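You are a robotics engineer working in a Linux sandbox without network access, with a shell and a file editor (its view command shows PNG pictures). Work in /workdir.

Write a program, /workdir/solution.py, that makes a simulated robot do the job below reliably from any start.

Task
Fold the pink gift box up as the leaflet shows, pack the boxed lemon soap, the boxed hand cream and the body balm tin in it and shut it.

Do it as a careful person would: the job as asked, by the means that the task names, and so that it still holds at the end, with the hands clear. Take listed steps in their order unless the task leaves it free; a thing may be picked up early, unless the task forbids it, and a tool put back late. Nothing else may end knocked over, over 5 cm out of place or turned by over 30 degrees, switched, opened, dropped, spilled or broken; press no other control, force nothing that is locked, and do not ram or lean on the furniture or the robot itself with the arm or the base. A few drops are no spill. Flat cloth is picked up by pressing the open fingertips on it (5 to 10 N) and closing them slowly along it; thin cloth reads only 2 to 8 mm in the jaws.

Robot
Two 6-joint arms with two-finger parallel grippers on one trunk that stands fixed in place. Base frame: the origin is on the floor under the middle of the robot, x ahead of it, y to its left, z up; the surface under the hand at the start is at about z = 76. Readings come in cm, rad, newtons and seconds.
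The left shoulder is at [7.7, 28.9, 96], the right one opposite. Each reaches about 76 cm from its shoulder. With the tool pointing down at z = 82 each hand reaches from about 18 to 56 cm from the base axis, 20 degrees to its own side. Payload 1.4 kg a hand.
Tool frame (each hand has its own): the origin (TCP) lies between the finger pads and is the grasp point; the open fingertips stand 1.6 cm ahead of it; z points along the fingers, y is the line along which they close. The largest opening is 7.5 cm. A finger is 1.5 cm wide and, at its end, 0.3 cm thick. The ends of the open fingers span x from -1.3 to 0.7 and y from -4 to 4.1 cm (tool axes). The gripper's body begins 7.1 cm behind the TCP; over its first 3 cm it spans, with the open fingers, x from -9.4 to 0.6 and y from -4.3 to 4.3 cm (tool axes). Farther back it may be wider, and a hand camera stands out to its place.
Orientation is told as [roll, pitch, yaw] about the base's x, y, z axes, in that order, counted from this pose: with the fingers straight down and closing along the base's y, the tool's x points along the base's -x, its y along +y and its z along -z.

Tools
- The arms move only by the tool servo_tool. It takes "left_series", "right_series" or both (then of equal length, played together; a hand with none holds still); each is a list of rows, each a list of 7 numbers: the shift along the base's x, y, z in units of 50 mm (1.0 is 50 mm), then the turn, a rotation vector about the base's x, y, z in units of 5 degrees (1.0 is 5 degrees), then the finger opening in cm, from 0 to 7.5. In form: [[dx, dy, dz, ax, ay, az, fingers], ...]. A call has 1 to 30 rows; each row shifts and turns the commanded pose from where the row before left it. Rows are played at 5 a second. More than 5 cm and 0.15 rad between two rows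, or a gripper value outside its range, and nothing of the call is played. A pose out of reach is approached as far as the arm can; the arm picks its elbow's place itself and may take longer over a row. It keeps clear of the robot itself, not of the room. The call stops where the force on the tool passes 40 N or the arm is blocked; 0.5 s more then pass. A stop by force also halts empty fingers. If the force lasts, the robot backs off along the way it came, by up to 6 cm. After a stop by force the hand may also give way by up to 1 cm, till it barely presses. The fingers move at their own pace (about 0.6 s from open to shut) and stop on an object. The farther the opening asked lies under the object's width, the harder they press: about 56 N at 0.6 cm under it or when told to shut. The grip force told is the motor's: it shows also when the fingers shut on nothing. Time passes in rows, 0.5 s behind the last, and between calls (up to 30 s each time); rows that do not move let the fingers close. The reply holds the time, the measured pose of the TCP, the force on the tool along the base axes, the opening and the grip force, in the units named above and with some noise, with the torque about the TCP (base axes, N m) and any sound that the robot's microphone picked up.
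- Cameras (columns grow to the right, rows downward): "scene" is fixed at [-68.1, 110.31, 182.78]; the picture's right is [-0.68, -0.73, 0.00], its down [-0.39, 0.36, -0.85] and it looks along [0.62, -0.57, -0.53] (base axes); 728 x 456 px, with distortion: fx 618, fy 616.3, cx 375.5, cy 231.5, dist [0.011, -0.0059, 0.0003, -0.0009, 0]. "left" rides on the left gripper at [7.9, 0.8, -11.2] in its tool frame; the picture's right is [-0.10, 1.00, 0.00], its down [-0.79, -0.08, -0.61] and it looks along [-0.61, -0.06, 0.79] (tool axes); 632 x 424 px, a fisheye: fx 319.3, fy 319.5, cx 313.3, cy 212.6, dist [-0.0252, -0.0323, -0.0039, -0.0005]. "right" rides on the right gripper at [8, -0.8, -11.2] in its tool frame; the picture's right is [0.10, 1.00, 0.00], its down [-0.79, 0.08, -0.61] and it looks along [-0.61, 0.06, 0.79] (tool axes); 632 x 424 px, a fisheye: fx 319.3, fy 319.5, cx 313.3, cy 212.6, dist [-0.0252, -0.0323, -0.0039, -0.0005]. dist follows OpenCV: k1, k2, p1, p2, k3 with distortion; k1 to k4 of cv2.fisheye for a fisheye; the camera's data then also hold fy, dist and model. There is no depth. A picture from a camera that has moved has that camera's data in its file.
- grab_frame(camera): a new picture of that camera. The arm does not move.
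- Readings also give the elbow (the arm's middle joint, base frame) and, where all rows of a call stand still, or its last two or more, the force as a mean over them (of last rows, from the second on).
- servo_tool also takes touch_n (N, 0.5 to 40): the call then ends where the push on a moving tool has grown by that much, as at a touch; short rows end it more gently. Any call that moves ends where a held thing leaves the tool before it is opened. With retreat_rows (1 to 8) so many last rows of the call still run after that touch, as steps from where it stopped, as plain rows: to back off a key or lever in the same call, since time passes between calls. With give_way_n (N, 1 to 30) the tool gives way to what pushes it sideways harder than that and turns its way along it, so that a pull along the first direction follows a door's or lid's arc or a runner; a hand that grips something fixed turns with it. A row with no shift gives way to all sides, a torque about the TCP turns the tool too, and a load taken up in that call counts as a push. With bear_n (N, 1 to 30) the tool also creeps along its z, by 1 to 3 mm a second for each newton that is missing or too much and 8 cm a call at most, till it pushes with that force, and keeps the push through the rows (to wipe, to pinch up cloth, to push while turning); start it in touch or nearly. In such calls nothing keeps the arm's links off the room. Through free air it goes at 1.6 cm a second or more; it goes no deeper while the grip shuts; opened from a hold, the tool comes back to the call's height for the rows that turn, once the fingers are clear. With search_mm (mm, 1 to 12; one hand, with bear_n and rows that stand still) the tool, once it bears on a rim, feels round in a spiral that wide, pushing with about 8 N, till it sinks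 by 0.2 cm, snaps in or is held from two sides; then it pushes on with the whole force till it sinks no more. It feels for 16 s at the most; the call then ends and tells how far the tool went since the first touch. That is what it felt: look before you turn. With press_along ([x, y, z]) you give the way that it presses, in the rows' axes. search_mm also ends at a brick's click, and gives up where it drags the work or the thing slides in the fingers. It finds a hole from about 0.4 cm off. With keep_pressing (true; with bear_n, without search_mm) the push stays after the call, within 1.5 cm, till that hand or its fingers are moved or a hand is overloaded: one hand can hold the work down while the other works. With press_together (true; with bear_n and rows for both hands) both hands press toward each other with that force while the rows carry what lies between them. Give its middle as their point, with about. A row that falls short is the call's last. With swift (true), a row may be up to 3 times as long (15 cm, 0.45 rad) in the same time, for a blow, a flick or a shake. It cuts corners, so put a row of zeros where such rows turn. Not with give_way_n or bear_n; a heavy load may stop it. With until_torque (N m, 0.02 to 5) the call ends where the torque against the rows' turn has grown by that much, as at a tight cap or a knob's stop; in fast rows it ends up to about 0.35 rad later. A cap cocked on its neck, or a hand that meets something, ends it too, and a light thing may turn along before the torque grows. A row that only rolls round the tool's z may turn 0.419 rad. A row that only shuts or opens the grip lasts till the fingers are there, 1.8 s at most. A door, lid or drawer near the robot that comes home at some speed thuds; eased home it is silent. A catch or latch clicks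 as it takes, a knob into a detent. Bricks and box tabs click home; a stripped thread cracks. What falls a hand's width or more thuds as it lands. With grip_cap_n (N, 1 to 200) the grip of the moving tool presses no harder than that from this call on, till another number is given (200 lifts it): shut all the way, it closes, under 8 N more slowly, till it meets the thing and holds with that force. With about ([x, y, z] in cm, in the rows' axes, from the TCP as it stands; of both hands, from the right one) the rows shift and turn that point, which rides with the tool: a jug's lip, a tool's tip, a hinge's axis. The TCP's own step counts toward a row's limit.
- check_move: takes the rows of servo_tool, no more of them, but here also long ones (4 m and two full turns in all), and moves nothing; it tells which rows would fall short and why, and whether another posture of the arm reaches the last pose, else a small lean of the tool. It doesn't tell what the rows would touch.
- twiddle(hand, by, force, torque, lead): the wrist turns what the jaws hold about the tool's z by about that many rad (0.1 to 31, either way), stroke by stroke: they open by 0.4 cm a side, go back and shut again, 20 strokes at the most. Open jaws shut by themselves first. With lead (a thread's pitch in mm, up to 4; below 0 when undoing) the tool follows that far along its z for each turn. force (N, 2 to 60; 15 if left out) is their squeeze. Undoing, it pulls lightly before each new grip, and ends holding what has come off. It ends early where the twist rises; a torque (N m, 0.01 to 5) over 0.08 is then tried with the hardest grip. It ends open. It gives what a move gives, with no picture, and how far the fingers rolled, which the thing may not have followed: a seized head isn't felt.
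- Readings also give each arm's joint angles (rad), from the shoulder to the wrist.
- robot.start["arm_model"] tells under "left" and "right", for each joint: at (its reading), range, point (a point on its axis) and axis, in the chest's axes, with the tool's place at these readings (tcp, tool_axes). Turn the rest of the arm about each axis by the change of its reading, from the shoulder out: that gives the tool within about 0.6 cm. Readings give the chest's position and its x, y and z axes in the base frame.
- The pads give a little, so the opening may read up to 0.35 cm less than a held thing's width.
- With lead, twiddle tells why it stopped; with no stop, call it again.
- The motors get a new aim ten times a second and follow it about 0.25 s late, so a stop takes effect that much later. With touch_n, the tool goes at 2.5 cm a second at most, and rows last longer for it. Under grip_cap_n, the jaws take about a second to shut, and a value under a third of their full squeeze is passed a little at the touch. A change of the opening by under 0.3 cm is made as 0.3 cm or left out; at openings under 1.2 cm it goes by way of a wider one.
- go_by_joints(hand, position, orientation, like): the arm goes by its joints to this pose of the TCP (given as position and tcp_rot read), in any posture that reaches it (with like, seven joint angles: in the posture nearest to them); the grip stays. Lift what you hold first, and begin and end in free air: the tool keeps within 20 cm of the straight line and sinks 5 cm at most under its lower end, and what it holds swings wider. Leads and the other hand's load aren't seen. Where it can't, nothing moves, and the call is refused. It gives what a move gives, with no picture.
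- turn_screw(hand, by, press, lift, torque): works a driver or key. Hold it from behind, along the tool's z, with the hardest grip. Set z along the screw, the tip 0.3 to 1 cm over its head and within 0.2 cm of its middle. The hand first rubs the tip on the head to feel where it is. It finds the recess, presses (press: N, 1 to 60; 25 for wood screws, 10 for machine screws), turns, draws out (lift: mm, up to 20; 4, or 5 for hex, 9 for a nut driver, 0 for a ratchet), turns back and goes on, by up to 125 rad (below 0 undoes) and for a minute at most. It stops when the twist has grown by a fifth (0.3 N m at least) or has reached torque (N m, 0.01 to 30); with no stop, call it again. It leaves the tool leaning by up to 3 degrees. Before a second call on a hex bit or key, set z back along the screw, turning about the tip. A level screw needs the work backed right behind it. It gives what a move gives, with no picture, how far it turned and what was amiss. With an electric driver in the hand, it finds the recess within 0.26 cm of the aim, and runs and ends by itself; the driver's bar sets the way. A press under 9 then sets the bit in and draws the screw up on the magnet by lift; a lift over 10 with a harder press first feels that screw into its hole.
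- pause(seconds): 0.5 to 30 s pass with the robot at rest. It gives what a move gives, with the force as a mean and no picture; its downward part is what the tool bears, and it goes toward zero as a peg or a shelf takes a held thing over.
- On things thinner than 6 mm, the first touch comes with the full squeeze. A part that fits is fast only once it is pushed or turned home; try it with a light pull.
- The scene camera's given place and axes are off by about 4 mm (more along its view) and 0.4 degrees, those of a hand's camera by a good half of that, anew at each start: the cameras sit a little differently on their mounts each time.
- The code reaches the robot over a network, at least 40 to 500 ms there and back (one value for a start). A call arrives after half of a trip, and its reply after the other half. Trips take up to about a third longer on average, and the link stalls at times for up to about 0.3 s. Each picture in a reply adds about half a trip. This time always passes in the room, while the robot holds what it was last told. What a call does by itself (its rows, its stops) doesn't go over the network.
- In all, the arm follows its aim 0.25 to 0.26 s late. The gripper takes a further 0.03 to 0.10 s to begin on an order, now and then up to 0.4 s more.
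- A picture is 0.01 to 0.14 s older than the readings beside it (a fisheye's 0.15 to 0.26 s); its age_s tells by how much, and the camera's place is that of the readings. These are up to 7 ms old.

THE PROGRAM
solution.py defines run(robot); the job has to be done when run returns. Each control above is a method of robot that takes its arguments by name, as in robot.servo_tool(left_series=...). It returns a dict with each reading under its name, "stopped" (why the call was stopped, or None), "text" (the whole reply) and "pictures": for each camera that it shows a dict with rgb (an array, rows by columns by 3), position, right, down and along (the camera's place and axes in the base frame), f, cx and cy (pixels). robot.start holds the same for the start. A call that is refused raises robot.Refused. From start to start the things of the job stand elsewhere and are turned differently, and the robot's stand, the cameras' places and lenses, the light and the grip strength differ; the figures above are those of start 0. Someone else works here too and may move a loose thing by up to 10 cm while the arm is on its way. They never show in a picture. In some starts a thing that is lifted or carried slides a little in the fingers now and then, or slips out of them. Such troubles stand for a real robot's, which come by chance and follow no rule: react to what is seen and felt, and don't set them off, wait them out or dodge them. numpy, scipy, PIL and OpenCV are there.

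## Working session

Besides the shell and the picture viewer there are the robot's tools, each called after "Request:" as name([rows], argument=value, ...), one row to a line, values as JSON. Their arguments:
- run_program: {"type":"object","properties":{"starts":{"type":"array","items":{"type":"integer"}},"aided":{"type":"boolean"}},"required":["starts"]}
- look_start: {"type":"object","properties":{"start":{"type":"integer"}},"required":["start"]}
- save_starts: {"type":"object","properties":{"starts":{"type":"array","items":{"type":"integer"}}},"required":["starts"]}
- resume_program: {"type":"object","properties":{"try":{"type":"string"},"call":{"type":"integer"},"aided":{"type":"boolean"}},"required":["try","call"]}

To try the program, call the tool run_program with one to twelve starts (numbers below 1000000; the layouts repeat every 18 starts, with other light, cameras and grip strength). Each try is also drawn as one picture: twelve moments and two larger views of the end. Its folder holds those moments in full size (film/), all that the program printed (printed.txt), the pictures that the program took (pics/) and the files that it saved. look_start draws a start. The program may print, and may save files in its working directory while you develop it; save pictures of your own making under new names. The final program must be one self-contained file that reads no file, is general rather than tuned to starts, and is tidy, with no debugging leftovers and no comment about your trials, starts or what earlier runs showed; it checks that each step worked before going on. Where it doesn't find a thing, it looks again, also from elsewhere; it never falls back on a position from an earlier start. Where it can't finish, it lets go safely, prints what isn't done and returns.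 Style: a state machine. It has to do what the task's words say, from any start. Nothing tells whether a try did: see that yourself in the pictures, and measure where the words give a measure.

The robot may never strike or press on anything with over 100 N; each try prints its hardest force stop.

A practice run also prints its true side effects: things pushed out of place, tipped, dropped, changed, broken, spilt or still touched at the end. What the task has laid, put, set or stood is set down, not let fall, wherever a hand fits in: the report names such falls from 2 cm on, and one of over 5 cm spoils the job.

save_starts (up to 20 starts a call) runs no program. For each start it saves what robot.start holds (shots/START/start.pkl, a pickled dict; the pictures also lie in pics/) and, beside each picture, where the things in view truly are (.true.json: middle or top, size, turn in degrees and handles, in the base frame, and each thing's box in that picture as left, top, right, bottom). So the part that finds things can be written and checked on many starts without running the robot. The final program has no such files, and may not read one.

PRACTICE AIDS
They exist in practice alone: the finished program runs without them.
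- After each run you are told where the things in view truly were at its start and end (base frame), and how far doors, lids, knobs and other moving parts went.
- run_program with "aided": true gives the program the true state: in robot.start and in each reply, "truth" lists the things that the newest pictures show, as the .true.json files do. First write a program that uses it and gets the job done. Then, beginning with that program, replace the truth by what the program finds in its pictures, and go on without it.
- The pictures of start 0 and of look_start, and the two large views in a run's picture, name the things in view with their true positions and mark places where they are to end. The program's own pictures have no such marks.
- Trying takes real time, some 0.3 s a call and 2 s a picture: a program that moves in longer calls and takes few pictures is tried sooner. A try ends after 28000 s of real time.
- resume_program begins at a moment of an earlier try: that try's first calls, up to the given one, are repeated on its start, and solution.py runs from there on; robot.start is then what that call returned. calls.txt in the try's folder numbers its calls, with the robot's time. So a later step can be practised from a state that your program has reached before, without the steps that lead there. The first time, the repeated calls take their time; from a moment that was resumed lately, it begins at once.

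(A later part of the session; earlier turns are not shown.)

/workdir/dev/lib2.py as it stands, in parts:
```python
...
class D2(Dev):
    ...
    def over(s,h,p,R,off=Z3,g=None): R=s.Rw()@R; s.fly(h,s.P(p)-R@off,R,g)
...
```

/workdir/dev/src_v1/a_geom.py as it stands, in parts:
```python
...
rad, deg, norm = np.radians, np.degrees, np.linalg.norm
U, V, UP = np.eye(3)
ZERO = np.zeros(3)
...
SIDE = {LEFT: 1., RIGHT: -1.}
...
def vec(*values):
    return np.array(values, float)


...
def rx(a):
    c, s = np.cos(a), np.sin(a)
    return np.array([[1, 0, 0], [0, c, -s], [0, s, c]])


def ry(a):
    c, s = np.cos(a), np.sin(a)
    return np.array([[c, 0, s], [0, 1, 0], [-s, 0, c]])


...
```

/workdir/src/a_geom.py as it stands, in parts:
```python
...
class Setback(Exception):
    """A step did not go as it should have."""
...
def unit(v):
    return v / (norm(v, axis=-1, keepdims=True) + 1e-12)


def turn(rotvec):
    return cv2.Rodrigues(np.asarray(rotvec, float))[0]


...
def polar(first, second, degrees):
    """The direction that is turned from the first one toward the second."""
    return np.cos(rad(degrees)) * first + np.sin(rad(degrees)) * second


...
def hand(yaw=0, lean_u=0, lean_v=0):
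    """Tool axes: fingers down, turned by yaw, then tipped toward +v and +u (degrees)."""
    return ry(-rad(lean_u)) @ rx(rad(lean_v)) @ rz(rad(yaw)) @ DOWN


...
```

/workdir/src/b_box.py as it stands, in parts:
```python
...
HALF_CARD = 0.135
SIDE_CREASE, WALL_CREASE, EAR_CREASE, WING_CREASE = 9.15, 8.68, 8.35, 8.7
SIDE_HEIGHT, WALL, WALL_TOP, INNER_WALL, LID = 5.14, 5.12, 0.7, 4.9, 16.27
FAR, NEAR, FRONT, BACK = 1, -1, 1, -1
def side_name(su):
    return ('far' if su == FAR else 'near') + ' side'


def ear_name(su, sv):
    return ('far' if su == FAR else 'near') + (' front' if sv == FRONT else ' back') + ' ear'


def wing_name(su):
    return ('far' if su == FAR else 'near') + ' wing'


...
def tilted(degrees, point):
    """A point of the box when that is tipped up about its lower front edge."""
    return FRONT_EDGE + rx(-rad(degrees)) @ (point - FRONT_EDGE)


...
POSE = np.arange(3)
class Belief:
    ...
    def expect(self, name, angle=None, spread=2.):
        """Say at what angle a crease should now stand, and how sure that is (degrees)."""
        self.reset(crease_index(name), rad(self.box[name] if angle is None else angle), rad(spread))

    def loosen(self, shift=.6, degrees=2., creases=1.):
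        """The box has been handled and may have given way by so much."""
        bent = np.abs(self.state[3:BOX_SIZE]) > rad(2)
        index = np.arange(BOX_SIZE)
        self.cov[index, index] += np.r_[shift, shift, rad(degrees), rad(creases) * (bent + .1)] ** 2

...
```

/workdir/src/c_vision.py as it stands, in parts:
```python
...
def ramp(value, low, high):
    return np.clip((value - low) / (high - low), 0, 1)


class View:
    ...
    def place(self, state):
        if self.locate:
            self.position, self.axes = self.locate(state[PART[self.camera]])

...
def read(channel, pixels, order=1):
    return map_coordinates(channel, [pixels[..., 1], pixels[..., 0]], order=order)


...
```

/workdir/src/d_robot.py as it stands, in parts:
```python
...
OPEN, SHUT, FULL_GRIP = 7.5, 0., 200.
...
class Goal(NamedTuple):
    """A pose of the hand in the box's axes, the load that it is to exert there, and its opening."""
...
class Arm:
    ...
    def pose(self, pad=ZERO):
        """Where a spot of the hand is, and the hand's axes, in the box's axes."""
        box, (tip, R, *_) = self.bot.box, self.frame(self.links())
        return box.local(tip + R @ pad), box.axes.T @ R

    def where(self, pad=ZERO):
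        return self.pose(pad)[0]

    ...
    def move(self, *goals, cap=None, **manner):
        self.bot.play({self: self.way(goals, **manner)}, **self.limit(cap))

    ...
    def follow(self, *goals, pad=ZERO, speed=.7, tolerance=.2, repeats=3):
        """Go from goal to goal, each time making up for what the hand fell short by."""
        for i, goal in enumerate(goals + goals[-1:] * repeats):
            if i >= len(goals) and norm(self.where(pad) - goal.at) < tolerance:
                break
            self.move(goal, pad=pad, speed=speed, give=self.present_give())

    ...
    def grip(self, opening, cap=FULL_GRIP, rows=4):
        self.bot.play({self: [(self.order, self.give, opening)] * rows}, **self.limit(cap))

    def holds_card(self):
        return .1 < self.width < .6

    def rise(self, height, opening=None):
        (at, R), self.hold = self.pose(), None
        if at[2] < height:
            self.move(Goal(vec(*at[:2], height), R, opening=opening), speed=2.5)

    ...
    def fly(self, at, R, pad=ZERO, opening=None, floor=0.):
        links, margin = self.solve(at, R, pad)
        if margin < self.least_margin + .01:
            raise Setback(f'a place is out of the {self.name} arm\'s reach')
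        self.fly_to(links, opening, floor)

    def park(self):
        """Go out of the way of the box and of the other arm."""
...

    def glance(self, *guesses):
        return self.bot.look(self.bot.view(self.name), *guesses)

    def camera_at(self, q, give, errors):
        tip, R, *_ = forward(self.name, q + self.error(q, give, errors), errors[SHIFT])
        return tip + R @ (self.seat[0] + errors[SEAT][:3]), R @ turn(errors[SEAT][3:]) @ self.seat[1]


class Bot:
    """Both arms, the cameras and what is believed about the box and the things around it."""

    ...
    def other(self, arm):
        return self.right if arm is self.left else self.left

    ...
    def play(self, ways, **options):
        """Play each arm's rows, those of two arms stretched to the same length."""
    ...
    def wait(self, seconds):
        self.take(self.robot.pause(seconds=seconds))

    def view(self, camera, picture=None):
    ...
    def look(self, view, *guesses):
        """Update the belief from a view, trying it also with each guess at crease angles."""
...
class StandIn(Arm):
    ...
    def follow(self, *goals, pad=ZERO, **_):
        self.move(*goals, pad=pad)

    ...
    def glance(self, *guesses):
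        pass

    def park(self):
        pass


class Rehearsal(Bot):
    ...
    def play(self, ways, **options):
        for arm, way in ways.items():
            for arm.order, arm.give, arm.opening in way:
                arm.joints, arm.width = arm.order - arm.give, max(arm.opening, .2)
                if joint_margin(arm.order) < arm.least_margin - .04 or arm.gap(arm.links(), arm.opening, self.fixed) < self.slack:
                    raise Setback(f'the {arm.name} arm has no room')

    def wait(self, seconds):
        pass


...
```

```bash
cd /workdir; python3 - <<'E'
def sub(f,*pairs):
    s=open(f).read()
    for a,b in pairs:
        assert s.count(a)==1,(f,a,s.count(a)); s=s.replace(a,b)
    open(f,'w').write(s)
sub('src/d_robot.py',
('''    def glance(self, *guesses):
        return self.bot.look(self.bot.view(self.name), *guesses)
''','''    def glance(self, *guesses):
        return self.bot.look(self.bot.view(self.name), *guesses)

    def hover(self, at, R, pad=ZERO, opening=None):
        """Fly to where a piece of work begins, and make sure that the box is still in its place."""
        self.fly(at, R, pad, opening)
        before, fit = self.bot.box.place, self.glance()
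        if fit and (norm(self.bot.box.place - before) > 2.5 or fit.expected[0] > 50 and fit.share < .35):
            raise Setback('the box is not where it was')
'''),
("    def glance(self, *guesses):\n        pass\n","    def glance(self, *guesses):\n        return None\n"),
)
E
cat > src/e_fold.py <<'E'


# ---------------------------------------------------------------- holding and moving the box

def lower_finger(R, toward, opening):
    """The inner face of that finger of a hand which lies toward some direction."""
    return np.sign(R[:, 1] @ toward) * opening / 2 * V


def pinch(arm, what):
    arm.grip(SHUT)
    if not arm.holds_card():
        raise Setback(f'the fingers missed the {what}')


def hold_down(arm, u, v, force, R=None):
    """Pin the box to the table with the shut fingertips."""
    if arm.hold != (u, v):
        R = hand(-90 * SIDE[arm.name], 0, -35 * SIDE[arm.name]) if R is None else R
        arm.bot.other(arm).park()
        arm.rise(9.5 if arm.hold else 0)
        arm.hover(vec(u, v, 10), R, opening=SHUT)
        arm.move(Goal(vec(u, v, 1.2), R), Goal(vec(u, v, .3), R, -force * UP), speed=2.5)
        arm.hold = u, v


def drag_blank(arm, travel):
    """Slide the flat blank under two pressed fingertips, which slip on it for part of their way."""
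    bot, R = arm.bot, hand(0, 5)
    travel = travel @ bot.box.axes
    start = vec(np.clip(-.3 * travel[0], -4, 4), -5 - .3 * travel[1], .27)
    bot.other(arm).park()
    arm.hover(start + 6 * UP, R, opening=7.)
    arm.follow(Goal(start + UP, R), speed=2, repeats=1)
    arm.move(Goal(start, R, -10 * UP), speed=.5)
    force = 4.5 * unit(travel) - 10 * UP
    arm.move(Goal(start, R, force), Goal(start + travel, R, force), speed=1)
    arm.move(Goal(arm.where(), R), Goal(start + travel + 6 * UP, R), speed=2)
    bot.belief.state[:2] += .6 * (bot.box.axes @ travel)[:2]
    bot.belief.loosen(.5 + .2 * norm(travel), 5)
    arm.glance()


def take_side(arm, su, grasp):
    arm.bot.other(arm).park()
    arm.rise(9.5 if arm.hold else 0)
    arm.hover(grasp.at + 6 * UP, grasp.R, opening=4.5)
    arm.follow(grasp, speed=2, tolerance=.3, repeats=2)
    pinch(arm, side_name(su))
    arm.hold = 'side'


def shift_box(arm, grasp, pose, tilt=0.):
    """Take the box, held by a side, to a pose."""
    belief, goal = arm.bot.belief, Goal(tilted(tilt, grasp.at), rx(-rad(tilt)) @ grasp.R)
    arm.move(goal)
    belief.state[POSE] = pose
    belief.expect('base', tilt, 2 if tilt else .2)
    arm.move(goal)
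    arm.follow(goal, speed=1.5, repeats=1)
    belief.loosen(.7, 3)


def release_side(arm):
    at, R = arm.pose()
    arm.move(Goal(at, R))
    arm.grip(4.)
    arm.rise(9.5)
    arm.bot.belief.loosen(.5, 2)
    arm.glance()


def carry_box(arm, su, pose):
    s = SIDE[arm.name]
    grasp = Goal(vec(SIDE_CREASE * su, 2 * s, 3), hand(-90 * s))
    take_side(arm, su, grasp)
    shift_box(arm, grasp, pose)
    release_side(arm)


# ---------------------------------------------------------------- the sides and their ears

def roll_up(arm, edge, out, yaw, cap, press, angles):
    """Give a flat panel a first bend: one finger presses behind its crease, the other lifts its edge."""
    axis = np.cross(out, UP)

    def rolled(angle):
        return turn(rad(angle) * axis) @ hand(yaw)

    def heel(opening):
        return lower_finger(hand(yaw), -out, opening + .54)

    spot, R = edge - 7.07 * out, rolled(-2)
    arm.bot.other(arm).park()
    arm.hover(spot + 6 * UP, R, heel(OPEN), OPEN)
    arm.follow(Goal(spot + 1.2 * UP, R), pad=heel(OPEN), speed=2)
    arm.move(Goal(spot + .27 * UP, R, -6 * UP, -.15 * axis), pad=heel(OPEN), speed=.4)
    spot = arm.where(heel(OPEN))
    arm.move(Goal(spot, R, -press * UP, -.35 * axis), pad=heel(OPEN))
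    arm.grip(SHUT, cap, rows=6)
    for angle in angles:
        pad = heel(arm.width if arm.width > 5 else 6.8)
        arm.move(Goal(vec(*arm.where(pad)[:2], spot[2]), rolled(angle), -press * UP, .3 * axis), pad=pad, spin=.03)
    arm.bot.wait(3)
    R = rolled(angles[-1])
    arm.move(Goal(spot + .3 * UP, R), Goal(spot + 6 * UP, R), pad=heel(OPEN), opening=OPEN, speed=2, cap=FULL_GRIP)
    arm.bot.belief.loosen(.4, 1.5)


def side_arm(bot, su):
    return bot.right if su == FAR else bot.left


def hold_for_side(bot, su):
    holder = bot.other(side_arm(bot, su))
    hold_down(holder, -2.5 * su, 4 * SIDE[holder.name], 18)


def room_to_lean(bot):
    """From 0 to 1, as the box stands farther from the robot's own plate."""
    return ramp(bot.box.place[0], 35.5, 39)


def loosen_side(bot, su):
    arm = side_arm(bot, su)
    s = SIDE[arm.name]
    roll_up(arm, vec((SIDE_CREASE + SIDE_HEIGHT) * su, 3.5 * s, 0), su * U, -90 * s, 14, 22, (8, 14, 20))
    bot.belief.expect(side_name(su), max(8, bot.box[side_name(su)] + 3), 5)
    arm.glance()


def lift_side(bot, su):
    """Catch the raised edge of a side with one finger and swing it past upright."""
    arm, out = side_arm(bot, su), su * U
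    s = SIDE[arm.name]
    R = hand(-90 * s, -10 if su == FAR else 3 + 7 * room_to_lean(bot), -30 * s)
    pad, crease = lower_finger(R, out, OPEN) + .3 * U, vec(SIDE_CREASE * su, 4 * s, 0)

    def beside(distance, height):
        return Goal(crease + distance * out + height * UP, R)

    hold_for_side(bot, su)
    arm.hover(beside(6, 7).at, R, pad, OPEN)
    arm.follow(beside(6, .8), pad=pad, speed=2)
    for angle in (25, 40, 55):
        along = polar(out, UP, angle)
        arm.move(Goal(crease + SIDE_HEIGHT * along - 1.3 * UP, R, 4 * polar(out, UP, angle + 90) - 4 * along), pad=pad, speed=.7)
    arm.follow(beside(1, 3.5), beside(0, 3.5), beside(-.8, 3.5), pad=pad)
    arm.move(beside(2, 3.5), beside(5, 5), beside(5, 9), pad=pad)
    bot.belief.expect(side_name(su), 48, 8)
    bot.belief.loosen(.3, 1, 0)
    arm.glance({side_name(su): 15})


def crease_side(bot, su, force=15):
    """Press a side far inward for a while, so that it springs back to upright."""
    arm, out, name = side_arm(bot, su), su * U, side_name(su)
    s = SIDE[arm.name]
    R = hand(20, 0, 10) if su == FAR else hand(-90, 15 * room_to_lean(bot), -20)
    above = hand(20, 14, 10) if su == FAR else R
    crease = vec(SIDE_CREASE * su, 3 * s, HALF_CARD)

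    def behind(angle, distance=4.4):
        way = polar(out, UP, angle + 90)
        standoff = HALF_CARD + np.abs(way @ R)[:2] @ (.6, .27)
        return crease + distance * polar(out, UP, angle) - standoff * way

    hold_for_side(bot, su)
    start = min(bot.box[name], 75)
    outside = vec(*behind(start - 10, 4.2)[:2], 0) + out
    arm.hover(outside + 8 * UP, above, opening=SHUT)
    arm.move(Goal(outside + 3 * UP, R))
    arm.follow(*(Goal(behind(a), R) for a in np.linspace(start, 132, 4)), repeats=0)
    arm.move(Goal(behind(143), R, vec(-5.5 * su, -2 * s, -force)), speed=.5)
    bot.wait(6)
    arm.move(*(Goal(behind(a), R) for a in np.linspace(138, 75, 5)))
    arm.move(Goal(behind(75) + 6 * UP, above))
    bot.belief.expect(name, 85, 6)
    bot.belief.loosen(.3, 1, 0)
    arm.glance({name: 60})


def ear_arm(bot, sv):
    return bot.left if sv == FRONT else bot.right


def turn_ear(bot, su, sv, most, rest=88):
    """Pinch an ear, swing it round to some angle, let the crease settle there and bring it back."""
    arm, name = ear_arm(bot, sv), ear_name(su, sv)
    if bot.box['front wall'] > 45:
        hold_down(bot.left, 0, 3, 15, hand(0, 0, -20))
    else:
        hold_down(bot.other(arm), 0, -11 if sv == FRONT else 12, 20 if sv == FRONT else 15)

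    def grasp(angle, distance=4.4):
        crease = vec(SIDE_CREASE * su, EAR_CREASE * sv, 0) + 3.4 * polar(su * U, UP, bot.box[side_name(su)])
        return Goal(crease + distance * polar(sv * V, -su * U, angle), hand((angle - 90) * su * sv))

    flat = bot.box[name] < 35
    start = (0 if su == FAR else 32) if flat else bot.box[name]
    arm.hover(grasp(0 if flat else start, 4).at + 6 * UP, grasp(start).R, opening=OPEN if flat else 4.)
    if flat:
        arm.follow(Goal(grasp(0, 4).at + .5 * su * U, grasp(start).R), speed=2, tolerance=.4, repeats=2)
        arm.move(grasp(start), speed=.8, opening=SHUT)
    else:
        start = bot.box[name]
        arm.follow(grasp(start), speed=2, repeats=1)
    pinch(arm, name)
    arm.move(*map(grasp, np.linspace(start, most, 12)[1:]))
    bot.wait(4)
    arm.move(*map(grasp, np.linspace(most, rest, 7)[1:]))
    arm.grip(3.)
    arm.move(Goal(grasp(rest).at + 6 * UP, grasp(rest).R), speed=2.5)
    bot.belief.expect(name, 86, 6)
    bot.belief.loosen(.3, 1, 2)
    arm.glance({name: 55})


# ---------------------------------------------------------------- the front wall

FRONT_CREASE = vec(0, 8.65, HALF_CARD)
FRONT_PANELS = ('front wall', 'wall top', 'inner wall')


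def rising(angle):
    return polar(V, UP, angle)


def on_inner_wall(wall, bend, distance, u):
    """A point of the inner wall, with the front wall at one angle and the inner wall bent from it by another."""
    return (FRONT_CREASE + u * U + 5.1 * rising(wall) + WALL_TOP * rising(wall + min(.55 * bend, 45 + bend / 4))
            + distance * rising(wall + bend))


def inner_bend(box):
    return box['wall top'] + box['inner wall']


def expect_front(belief, wall, bend, spread):
    for name, angle in zip(FRONT_PANELS, (wall, .4 * bend, .6 * bend)):
        belief.expect(name, angle, spread)


def loosen_front(bot):
    roll_up(bot.left, vec(-2.5, 19.35, 0), V, 0, 11, 24, (13, 25))
    bot.belief.expect('inner wall', max(6, bot.box['inner wall'] + 2), 4)
    bot.belief.expect('wall top', None, 2)
    bot.left.glance()


def prefold_front(bot):
    """Slip a finger under the inner wall, pinch it, and bend all three creases of the front."""
    arm, u, opening, R = bot.left, -3, 3.5, hand(0, 0, -35)
    pad, twist = lower_finger(R, V, opening), .22 * U

    def under(wall, depth):
        return Goal(on_inner_wall(wall, 14, 4.93, u) - depth * rising(55), R, 2.2 * rising(wall + 97) - 1.5 * rising(wall + 7))

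    def held(wall, bend, force=ZERO, torque=ZERO):
        return Goal(on_inner_wall(wall, bend, 2.5, u), hand(0, 0, wall + bend - 90), force, torque, SHUT)

    hold_down(bot.right, 0, -2, 20)
    arm.hover(vec(u, 21, 5), R, pad, opening)
    arm.follow(Goal(vec(u, 20.4, .45), R), pad=pad, speed=2)
    arm.move(Goal(vec(u, 19.6, .25), R, -UP), Goal(vec(u, 18.6, .25), R, -3 * V), pad=pad, speed=.5)
    arm.move(under(10, 1.3), under(22, 1.6), under(34, 2.1), under(42, 2.4), pad=pad, speed=.7)
    arm.move(held(42, 14, 2 * rising(140)), speed=.3)
    pinch(arm, 'inner wall')
    arm.move(held(55, 18, torque=twist), held(66, 22, torque=twist))
    bot.wait(3)
    arm.move(held(50, 42, torque=twist), held(30, 72, -2 * UP, twist), held(10, 102, -6 * UP, twist))
    bot.wait(4)
    arm.move(held(20, 82), held(33, 58))
    arm.grip(5.)
    arm.move(Goal(on_inner_wall(33, 58, 7.5, u), hand(0, 0, -10)))
    expect_front(bot.belief, 32, 58, 7)
    arm.glance()


def fork(wall, bend, u, moment):
    """The hand with one finger behind the front wall and the other on the inner wall, which it bends over."""
    crease, distance = FRONT_CREASE + u * U, np.interp(bend, (120, 168), (3, 2.8))
    upper = on_inner_wall(wall, bend, distance, u) + HALF_CARD * rising(wall + bend - 90)
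    height = min(3.6, upper[2] - HALF_CARD)
    lower = crease + height * rising(wall) + .2 * rising(wall - 90)
    span, middle = upper - lower, (upper + lower) / 2
    on_upper = moment / (distance + .4) * rising(wall + bend + 90)
    on_lower = max(0, 20 - np.cross(upper - crease, on_upper)[0]) / height * rising(wall + 90)
    return Goal(middle, hand(0, 0, -deg(np.arctan2(span[2], -span[1]))), on_upper + on_lower,
                np.cross(span / 200, on_upper - on_lower), min(OPEN, norm(span)))


def roll_front(bot):
    """Stand the front wall up and roll the wall top and the inner wall over the ears."""
    arm, u = bot.left, -2.5
    pad, wall, bend = lower_finger(hand(0, 0, -48), V, OPEN), bot.box['front wall'], inner_bend(bot.box)

    def behind(angle, distance, lean, force=0.):
        return Goal(FRONT_CREASE + u * U + distance * rising(angle) + .2 * rising(angle - 90), hand(0, 0, lean),
                    force * rising(angle + 90))

    hold_down(bot.right, 0, -2, 20)
    arm.hover(vec(u, 17, 9), hand(0, 0, -25), pad, OPEN)
    arm.move(Goal(vec(u, 16.5, 4), hand(0, 0, -42)), pad=pad, speed=2)
    arm.follow(behind(wall - 12, 6.2, -48), pad=pad, speed=1.5, repeats=1)
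    arm.move(behind(wall - 10, 4.4, -48), pad=pad, speed=.7)
    arm.move(behind(wall + 10, 4.2, -54, 2.5), behind(max(55, wall + 12), 4, -54, 4.5), behind(70, 3.8, -54, 5.5), pad=pad, speed=.6)
    arm.follow(*(behind(angle, 3.6, -54) for angle in (80, 86, 88)), pad=pad, repeats=0)
    lead = ZERO
    for angle in (np.clip(bend, 55, 66), 70, 80, 90, 100, 110, 120, 132, 144, 156, 168):
        goal = fork(86, angle, u, 22 * ramp(angle, min(bend, 66), min(bend, 66) + 45))
        arm.move(goal._replace(at=goal.at + lead), speed=.5, spin=.06)
        lead = np.clip(lead + .6 * (goal.at - arm.where()) * (V + UP), -3, 3)
    arm.move(Goal(vec(u, 8.35, 2.4), hand(), vec(0, -3, -4), opening=SHUT), speed=.4, spin=.06)
    arm.grip(SHUT, rows=2)
    click_front(bot)


def click_front(bot):
    """With the double wall between the fingers, bear down on its top until the tabs go home."""
    arm, R, bot.heard = bot.left, hand(0, -26), ''
    arm.grip(SHUT, 10, rows=2)
    arm.move(Goal(vec(-4, 8.3, 3.2), hand(0, -12), -3 * U), Goal(vec(-5.5, 8.3, 3.2), R, -3 * U), speed=.6, spin=.06)
    for height, force in ((2.4, 4), (2, 9), (1.6, 15), (1.4, 22)):
        arm.move(Goal(vec(-5.5, 8.3, height), R, -force * UP, .1 * force * V), speed=.4)
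    arm.grip(3.)
    arm.move(Goal(vec(-5.5, 8.3, 8), hand(0, -10)))
    arm.move(Goal(vec(0, 9, 10), hand(0, 0, -10)))
    for name, angle in zip(FRONT_PANELS, (90, 78, 102)):
        bot.belief.expect(name, angle, 5)
    bot.belief.loosen(.4, 1.5, 2)
    arm.glance({'front wall': 50, 'wall top': 40, 'inner wall': 70}, {'front wall': 30, 'wall top': 25, 'inner wall': 35})


def level_wall_top(bot):
    arm, R = bot.left, hand(-90)
    bot.right.park()
    arm.hover(vec(0, 8, 9), R, opening=SHUT)
    arm.follow(Goal(vec(0, 8, 6.2), R))
    arm.move(Goal(vec(0, 8, 5.3), R, -28 * UP), speed=.5)
    arm.move(Goal(vec(0, 8, 9), R))
    bot.belief.expect('wall top', 84, 3)
    bot.belief.expect('inner wall', 96, 3)
    bot.belief.loosen(.4, 1.5)
    arm.glance()
E
cat > src/f_lid.py <<'E'


# ---------------------------------------------------------------- the back wall and the lid

TRAY_GRASP = Goal(vec(-SIDE_CREASE, 4, 2.8), hand(-90, 0, -27))


def lid_frame(wall, lid):
    """The lid's crease, the way along the lid and the way out of its inner face, for two crease angles."""
    return (vec(0, -8.65, HALF_CARD) + 5.11 * polar(-V, UP, wall), polar(-V, UP, wall + lid), polar(-V, UP, wall + lid + 90))


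def hold_tray(bot, pose=None, tilt=0.):
    """Have the near side in the left hand, with the box at some pose: tipped up, or pressed on the table."""
    arm = bot.left
    if arm.hold != 'side':
        take_side(arm, NEAR, TRAY_GRASP)
    if pose is not None:
        shift_box(arm, TRAY_GRASP, pose, tilt)
        if not tilt:
            arm.move(Goal(arm.where(), TRAY_GRASP.R, -12 * UP))
        arm.glance()


def raise_lid(bot):
    """Tip the box up, put a finger under the lid, and swing the back wall up as the box comes down."""
    left, right = bot.arms

    def tipped(tilt, torque=ZERO):
        return Goal(tilted(tilt, TRAY_GRASP.at), rx(-rad(tilt)) @ TRAY_GRASP.R, torque=torque)

    def under(tilt, wall, lid, gap, force=0., lean=45):
        crease, along, inward = lid_frame(wall, lid)
        return Goal(tilted(tilt, crease + 16 * along - gap * inward), hand(-75, 15, lean), force * inward)

    hold_tray(bot)
    right.fly(vec(0, -38, 9), hand(-75, 15, 30), opening=SHUT)
    left.move(*(tipped(tilt, -.07 * U) for tilt in (10, 20, 27)))
    right.move(under(27, -3, -2, 5), speed=2)
    bot.play({left: left.way([tipped(18), tipped(9), TRAY_GRASP._replace(force=-12 * UP)], spin=.05),
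              right: right.way([under(18, 15, 8, 1.5, 1), under(9, 35, 12, .5, 1), under(0, 52, 12, .3, 1)])})
    right.move(under(0, 70, 10, .3, 1, 40), under(0, 90, 14, .3, 1, 40))
    bot.wait(4)
    right.move(under(0, 70, 10, .3, 0, 40), under(0, 50, 4, 3, 0, 40), under(0, 30, 0, 4, 0, 40))
    bot.belief.expect('back wall', 38, 8)
    bot.belief.expect('lid', 0, 4)
    for name in ('flap', wing_name(FAR), wing_name(NEAR)):
        bot.belief.expect(name, None, 1)
    bot.belief.loosen(.7, 2.5, 2)
    left.glance({'back wall': 5})


def fold_wing(bot, su, most=158):
    """Pinch a wing from above and swing it far in over the lid."""
    arm, name = bot.right, wing_name(su)

    def grasp(angle, wall=None, twist=0.):
        box = bot.box
        crease, along, inward = lid_frame(box['back wall'] if wall is None else wall, box['lid'])
        out, tip = polar(su * U, inward, angle), rx(-rad(box['base']))
        z, x = -polar(along, out, 5), -polar(out, along, -5)
        return Goal(tilted(box['base'], crease + WING_CREASE * su * U + 13.2 * along + 3.7 * out),
                    tip @ np.array([x, np.cross(z, x), z]).T, torque=tip @ np.cross(U, inward) * su * twist)

    def drawn_back(goal, distance):
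        return goal._replace(at=goal.at - distance * goal.R[:, 2])

    arm.hover(*drawn_back(grasp(bot.box[name]), 8)[:2], opening=OPEN)
    start, wall = bot.box[name], bot.box['back wall']
    arm.move(drawn_back(grasp(start), 3), speed=2)
    arm.follow(grasp(start), speed=1, tolerance=.3, repeats=2)
    pinch(arm, name)
    raised = wall + 10 * (su == FAR)
    arm.move(*(grasp(a, np.interp(a, (start, start + 60), (wall, raised)), .18) for a in np.linspace(start, most, 12)[1:]))
    bot.wait(4)
    arm.move(*map(grasp, np.linspace(most, 95, 6)[1:]))
    arm.grip(3.)
    arm.move(drawn_back(grasp(95), 10), speed=2.5)
    bot.belief.expect(name, 90, 6)
    bot.belief.loosen(.4, 1.5, 2.5)
    arm.glance({name: 55})


def fold_flap(bot, most=108):
    """Pinch the flap by its end and bend it in; it is left springy, so that it will hold the lid shut."""
    arm = bot.right

    def grasp(wall, lid, angle, back=0., torque=ZERO):
        crease, along, inward = lid_frame(wall, lid)
        out = polar(along, inward, angle)
        R = np.array([-U, np.cross(out, U), -out]).T @ ry(rad(-25))
        return Goal(crease + LID * along + 2.3 * out + 2 * U - back * R[:, 2], R, torque=torque)

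    def angles():
        return vec(bot.box['back wall'], bot.box['lid'], bot.box['flap'])

    arm.hover(*grasp(*angles(), back=6)[:2], opening=OPEN)
    start, bent = angles(), vec(24, 5, most)
    rest = vec(start[0] + 3, start[1], 55)
    arm.follow(grasp(*start), speed=1, tolerance=.3, repeats=2)
    pinch(arm, 'flap')
    arm.move(*(grasp(*a, torque=-.15 * U) for a in np.linspace(start, bent, 9)[1:]))
    bot.wait(4)
    arm.move(*(grasp(*a) for a in np.linspace(bent, rest, 7)[1:]))
    arm.grip(5.)
    arm.move(grasp(*rest, back=6))
    bot.belief.expect('flap', 55, 7)
    bot.belief.loosen(.4, 1.5, 3)
    arm.glance()


def shut_lid(bot):
    """The right hand brings the lid over while the left one tucks its flap in; then the lid is pressed home."""
    left, right = bot.arms
    u, stop, pusher = 2 * U, hand(0, 0, -50), hand(0, 0, -38)
    upper, lower = lower_finger(hand(), V, 7.26), lower_finger(hand(), -V, 7.)
    behind_wall = vec(2, -8.9, 3.3)

    def on_lid(wall, lid, distance, force=1., gap=0.):
        crease, along, inward = lid_frame(wall, lid)
        return Goal(crease + distance * along - (HALF_CARD + gap) * inward + u, hand(0, 0, 55), force * inward)

    def on_flap(gape, angle, distance, gap=.15):
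        crease, along, inward = lid_frame(90, 90 - gape)
        return (crease + LID * along + distance * polar(along, inward, angle)
                + (HALF_CARD + gap) * polar(along, inward, angle - 90) - u)

    right.park()
    left.hover(vec(-2, 11, 6), stop, opening=SHUT)
    left.follow(Goal(vec(-2, 9.1, 3.8), stop), repeats=1)
    left.hold, wall = 'box', bot.box['back wall']
    right.hover(on_lid(wall, 0, 15.5, gap=2.5).at, hand(0, 0, 55), upper, 7.)
    right.move(on_lid(wall + 5, 0, 15.5, .5), on_lid(60, 3, 15), on_lid(78, 8, 13), on_lid(89, 14, 10, 1.5), pad=upper)
    right.move(on_lid(90, 26, 8, 2.5), on_lid(90, 36, 6.8, 3), pad=upper, speed=.8)
    right.follow(Goal(behind_wall, hand(0, 0, 55)), pad=lower, repeats=1)
    for lean in (48, 42):
        right.move(Goal(behind_wall, hand(0, 0, lean), vec(0, 1, -2), -.15 * U), pad=lower, spin=.04)
    left.move(Goal(vec(-2, 13, 5), pusher), Goal(vec(-2, 12.5, 11.5), pusher), Goal(on_flap(26, 55, 3.7, .8), pusher))
    for lean, gape, angle, distance in ((39, 26, 60, 3.7), (39, 26, 85, 3.6), (39, 26, 110, 3.5), (39, 26, 112, 3.4),
                                        (33, 19, 110, 3.2), (28, 13, 108, 2.8), (25, 10, 104, 2.2)):
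        goals = {right: (Goal(behind_wall, hand(0, 0, lean)), lower),
                 left: (Goal(on_flap(gape, angle, distance) - .9 * V * (angle > 100), pusher), ZERO)}
        bot.play({arm: arm.way([goal], pad, .5, .05, arm.order - arm.joints) for arm, (goal, pad) in goals.items()})
    left.move(Goal(vec(-2, 9, 7.5), pusher), Goal(vec(-2, 11, 9), pusher))
    right.move(Goal(behind_wall, hand(0, 0, 18), -4 * UP, -.3 * U), pad=lower, spin=.04)
    left.move(Goal(vec(-2, 8, 9), pusher), Goal(vec(-2, 6.5, 6.5), pusher), Goal(vec(-2, 6.5, 5.4), pusher, -8 * UP))
    bot.wait(4)
    right.move(Goal(behind_wall + vec(0, -3, 8), hand(0, 0, 15)), pad=lower, speed=2)
    left.move(Goal(vec(-2, 8, 9), pusher), Goal(vec(-2, 12, 14), pusher))
    left.hold = None
    for name, angle in (('back wall', 90), ('lid', 90), ('flap', 90)):
        bot.belief.expect(name, angle, 4)
    bot.belief.loosen(1, 4)
    left.glance({'back wall': 60, 'lid': 40, 'flap': 60}, {'back wall': 85, 'lid': 70, 'flap': 70})
E
```

```text
(no output)
```

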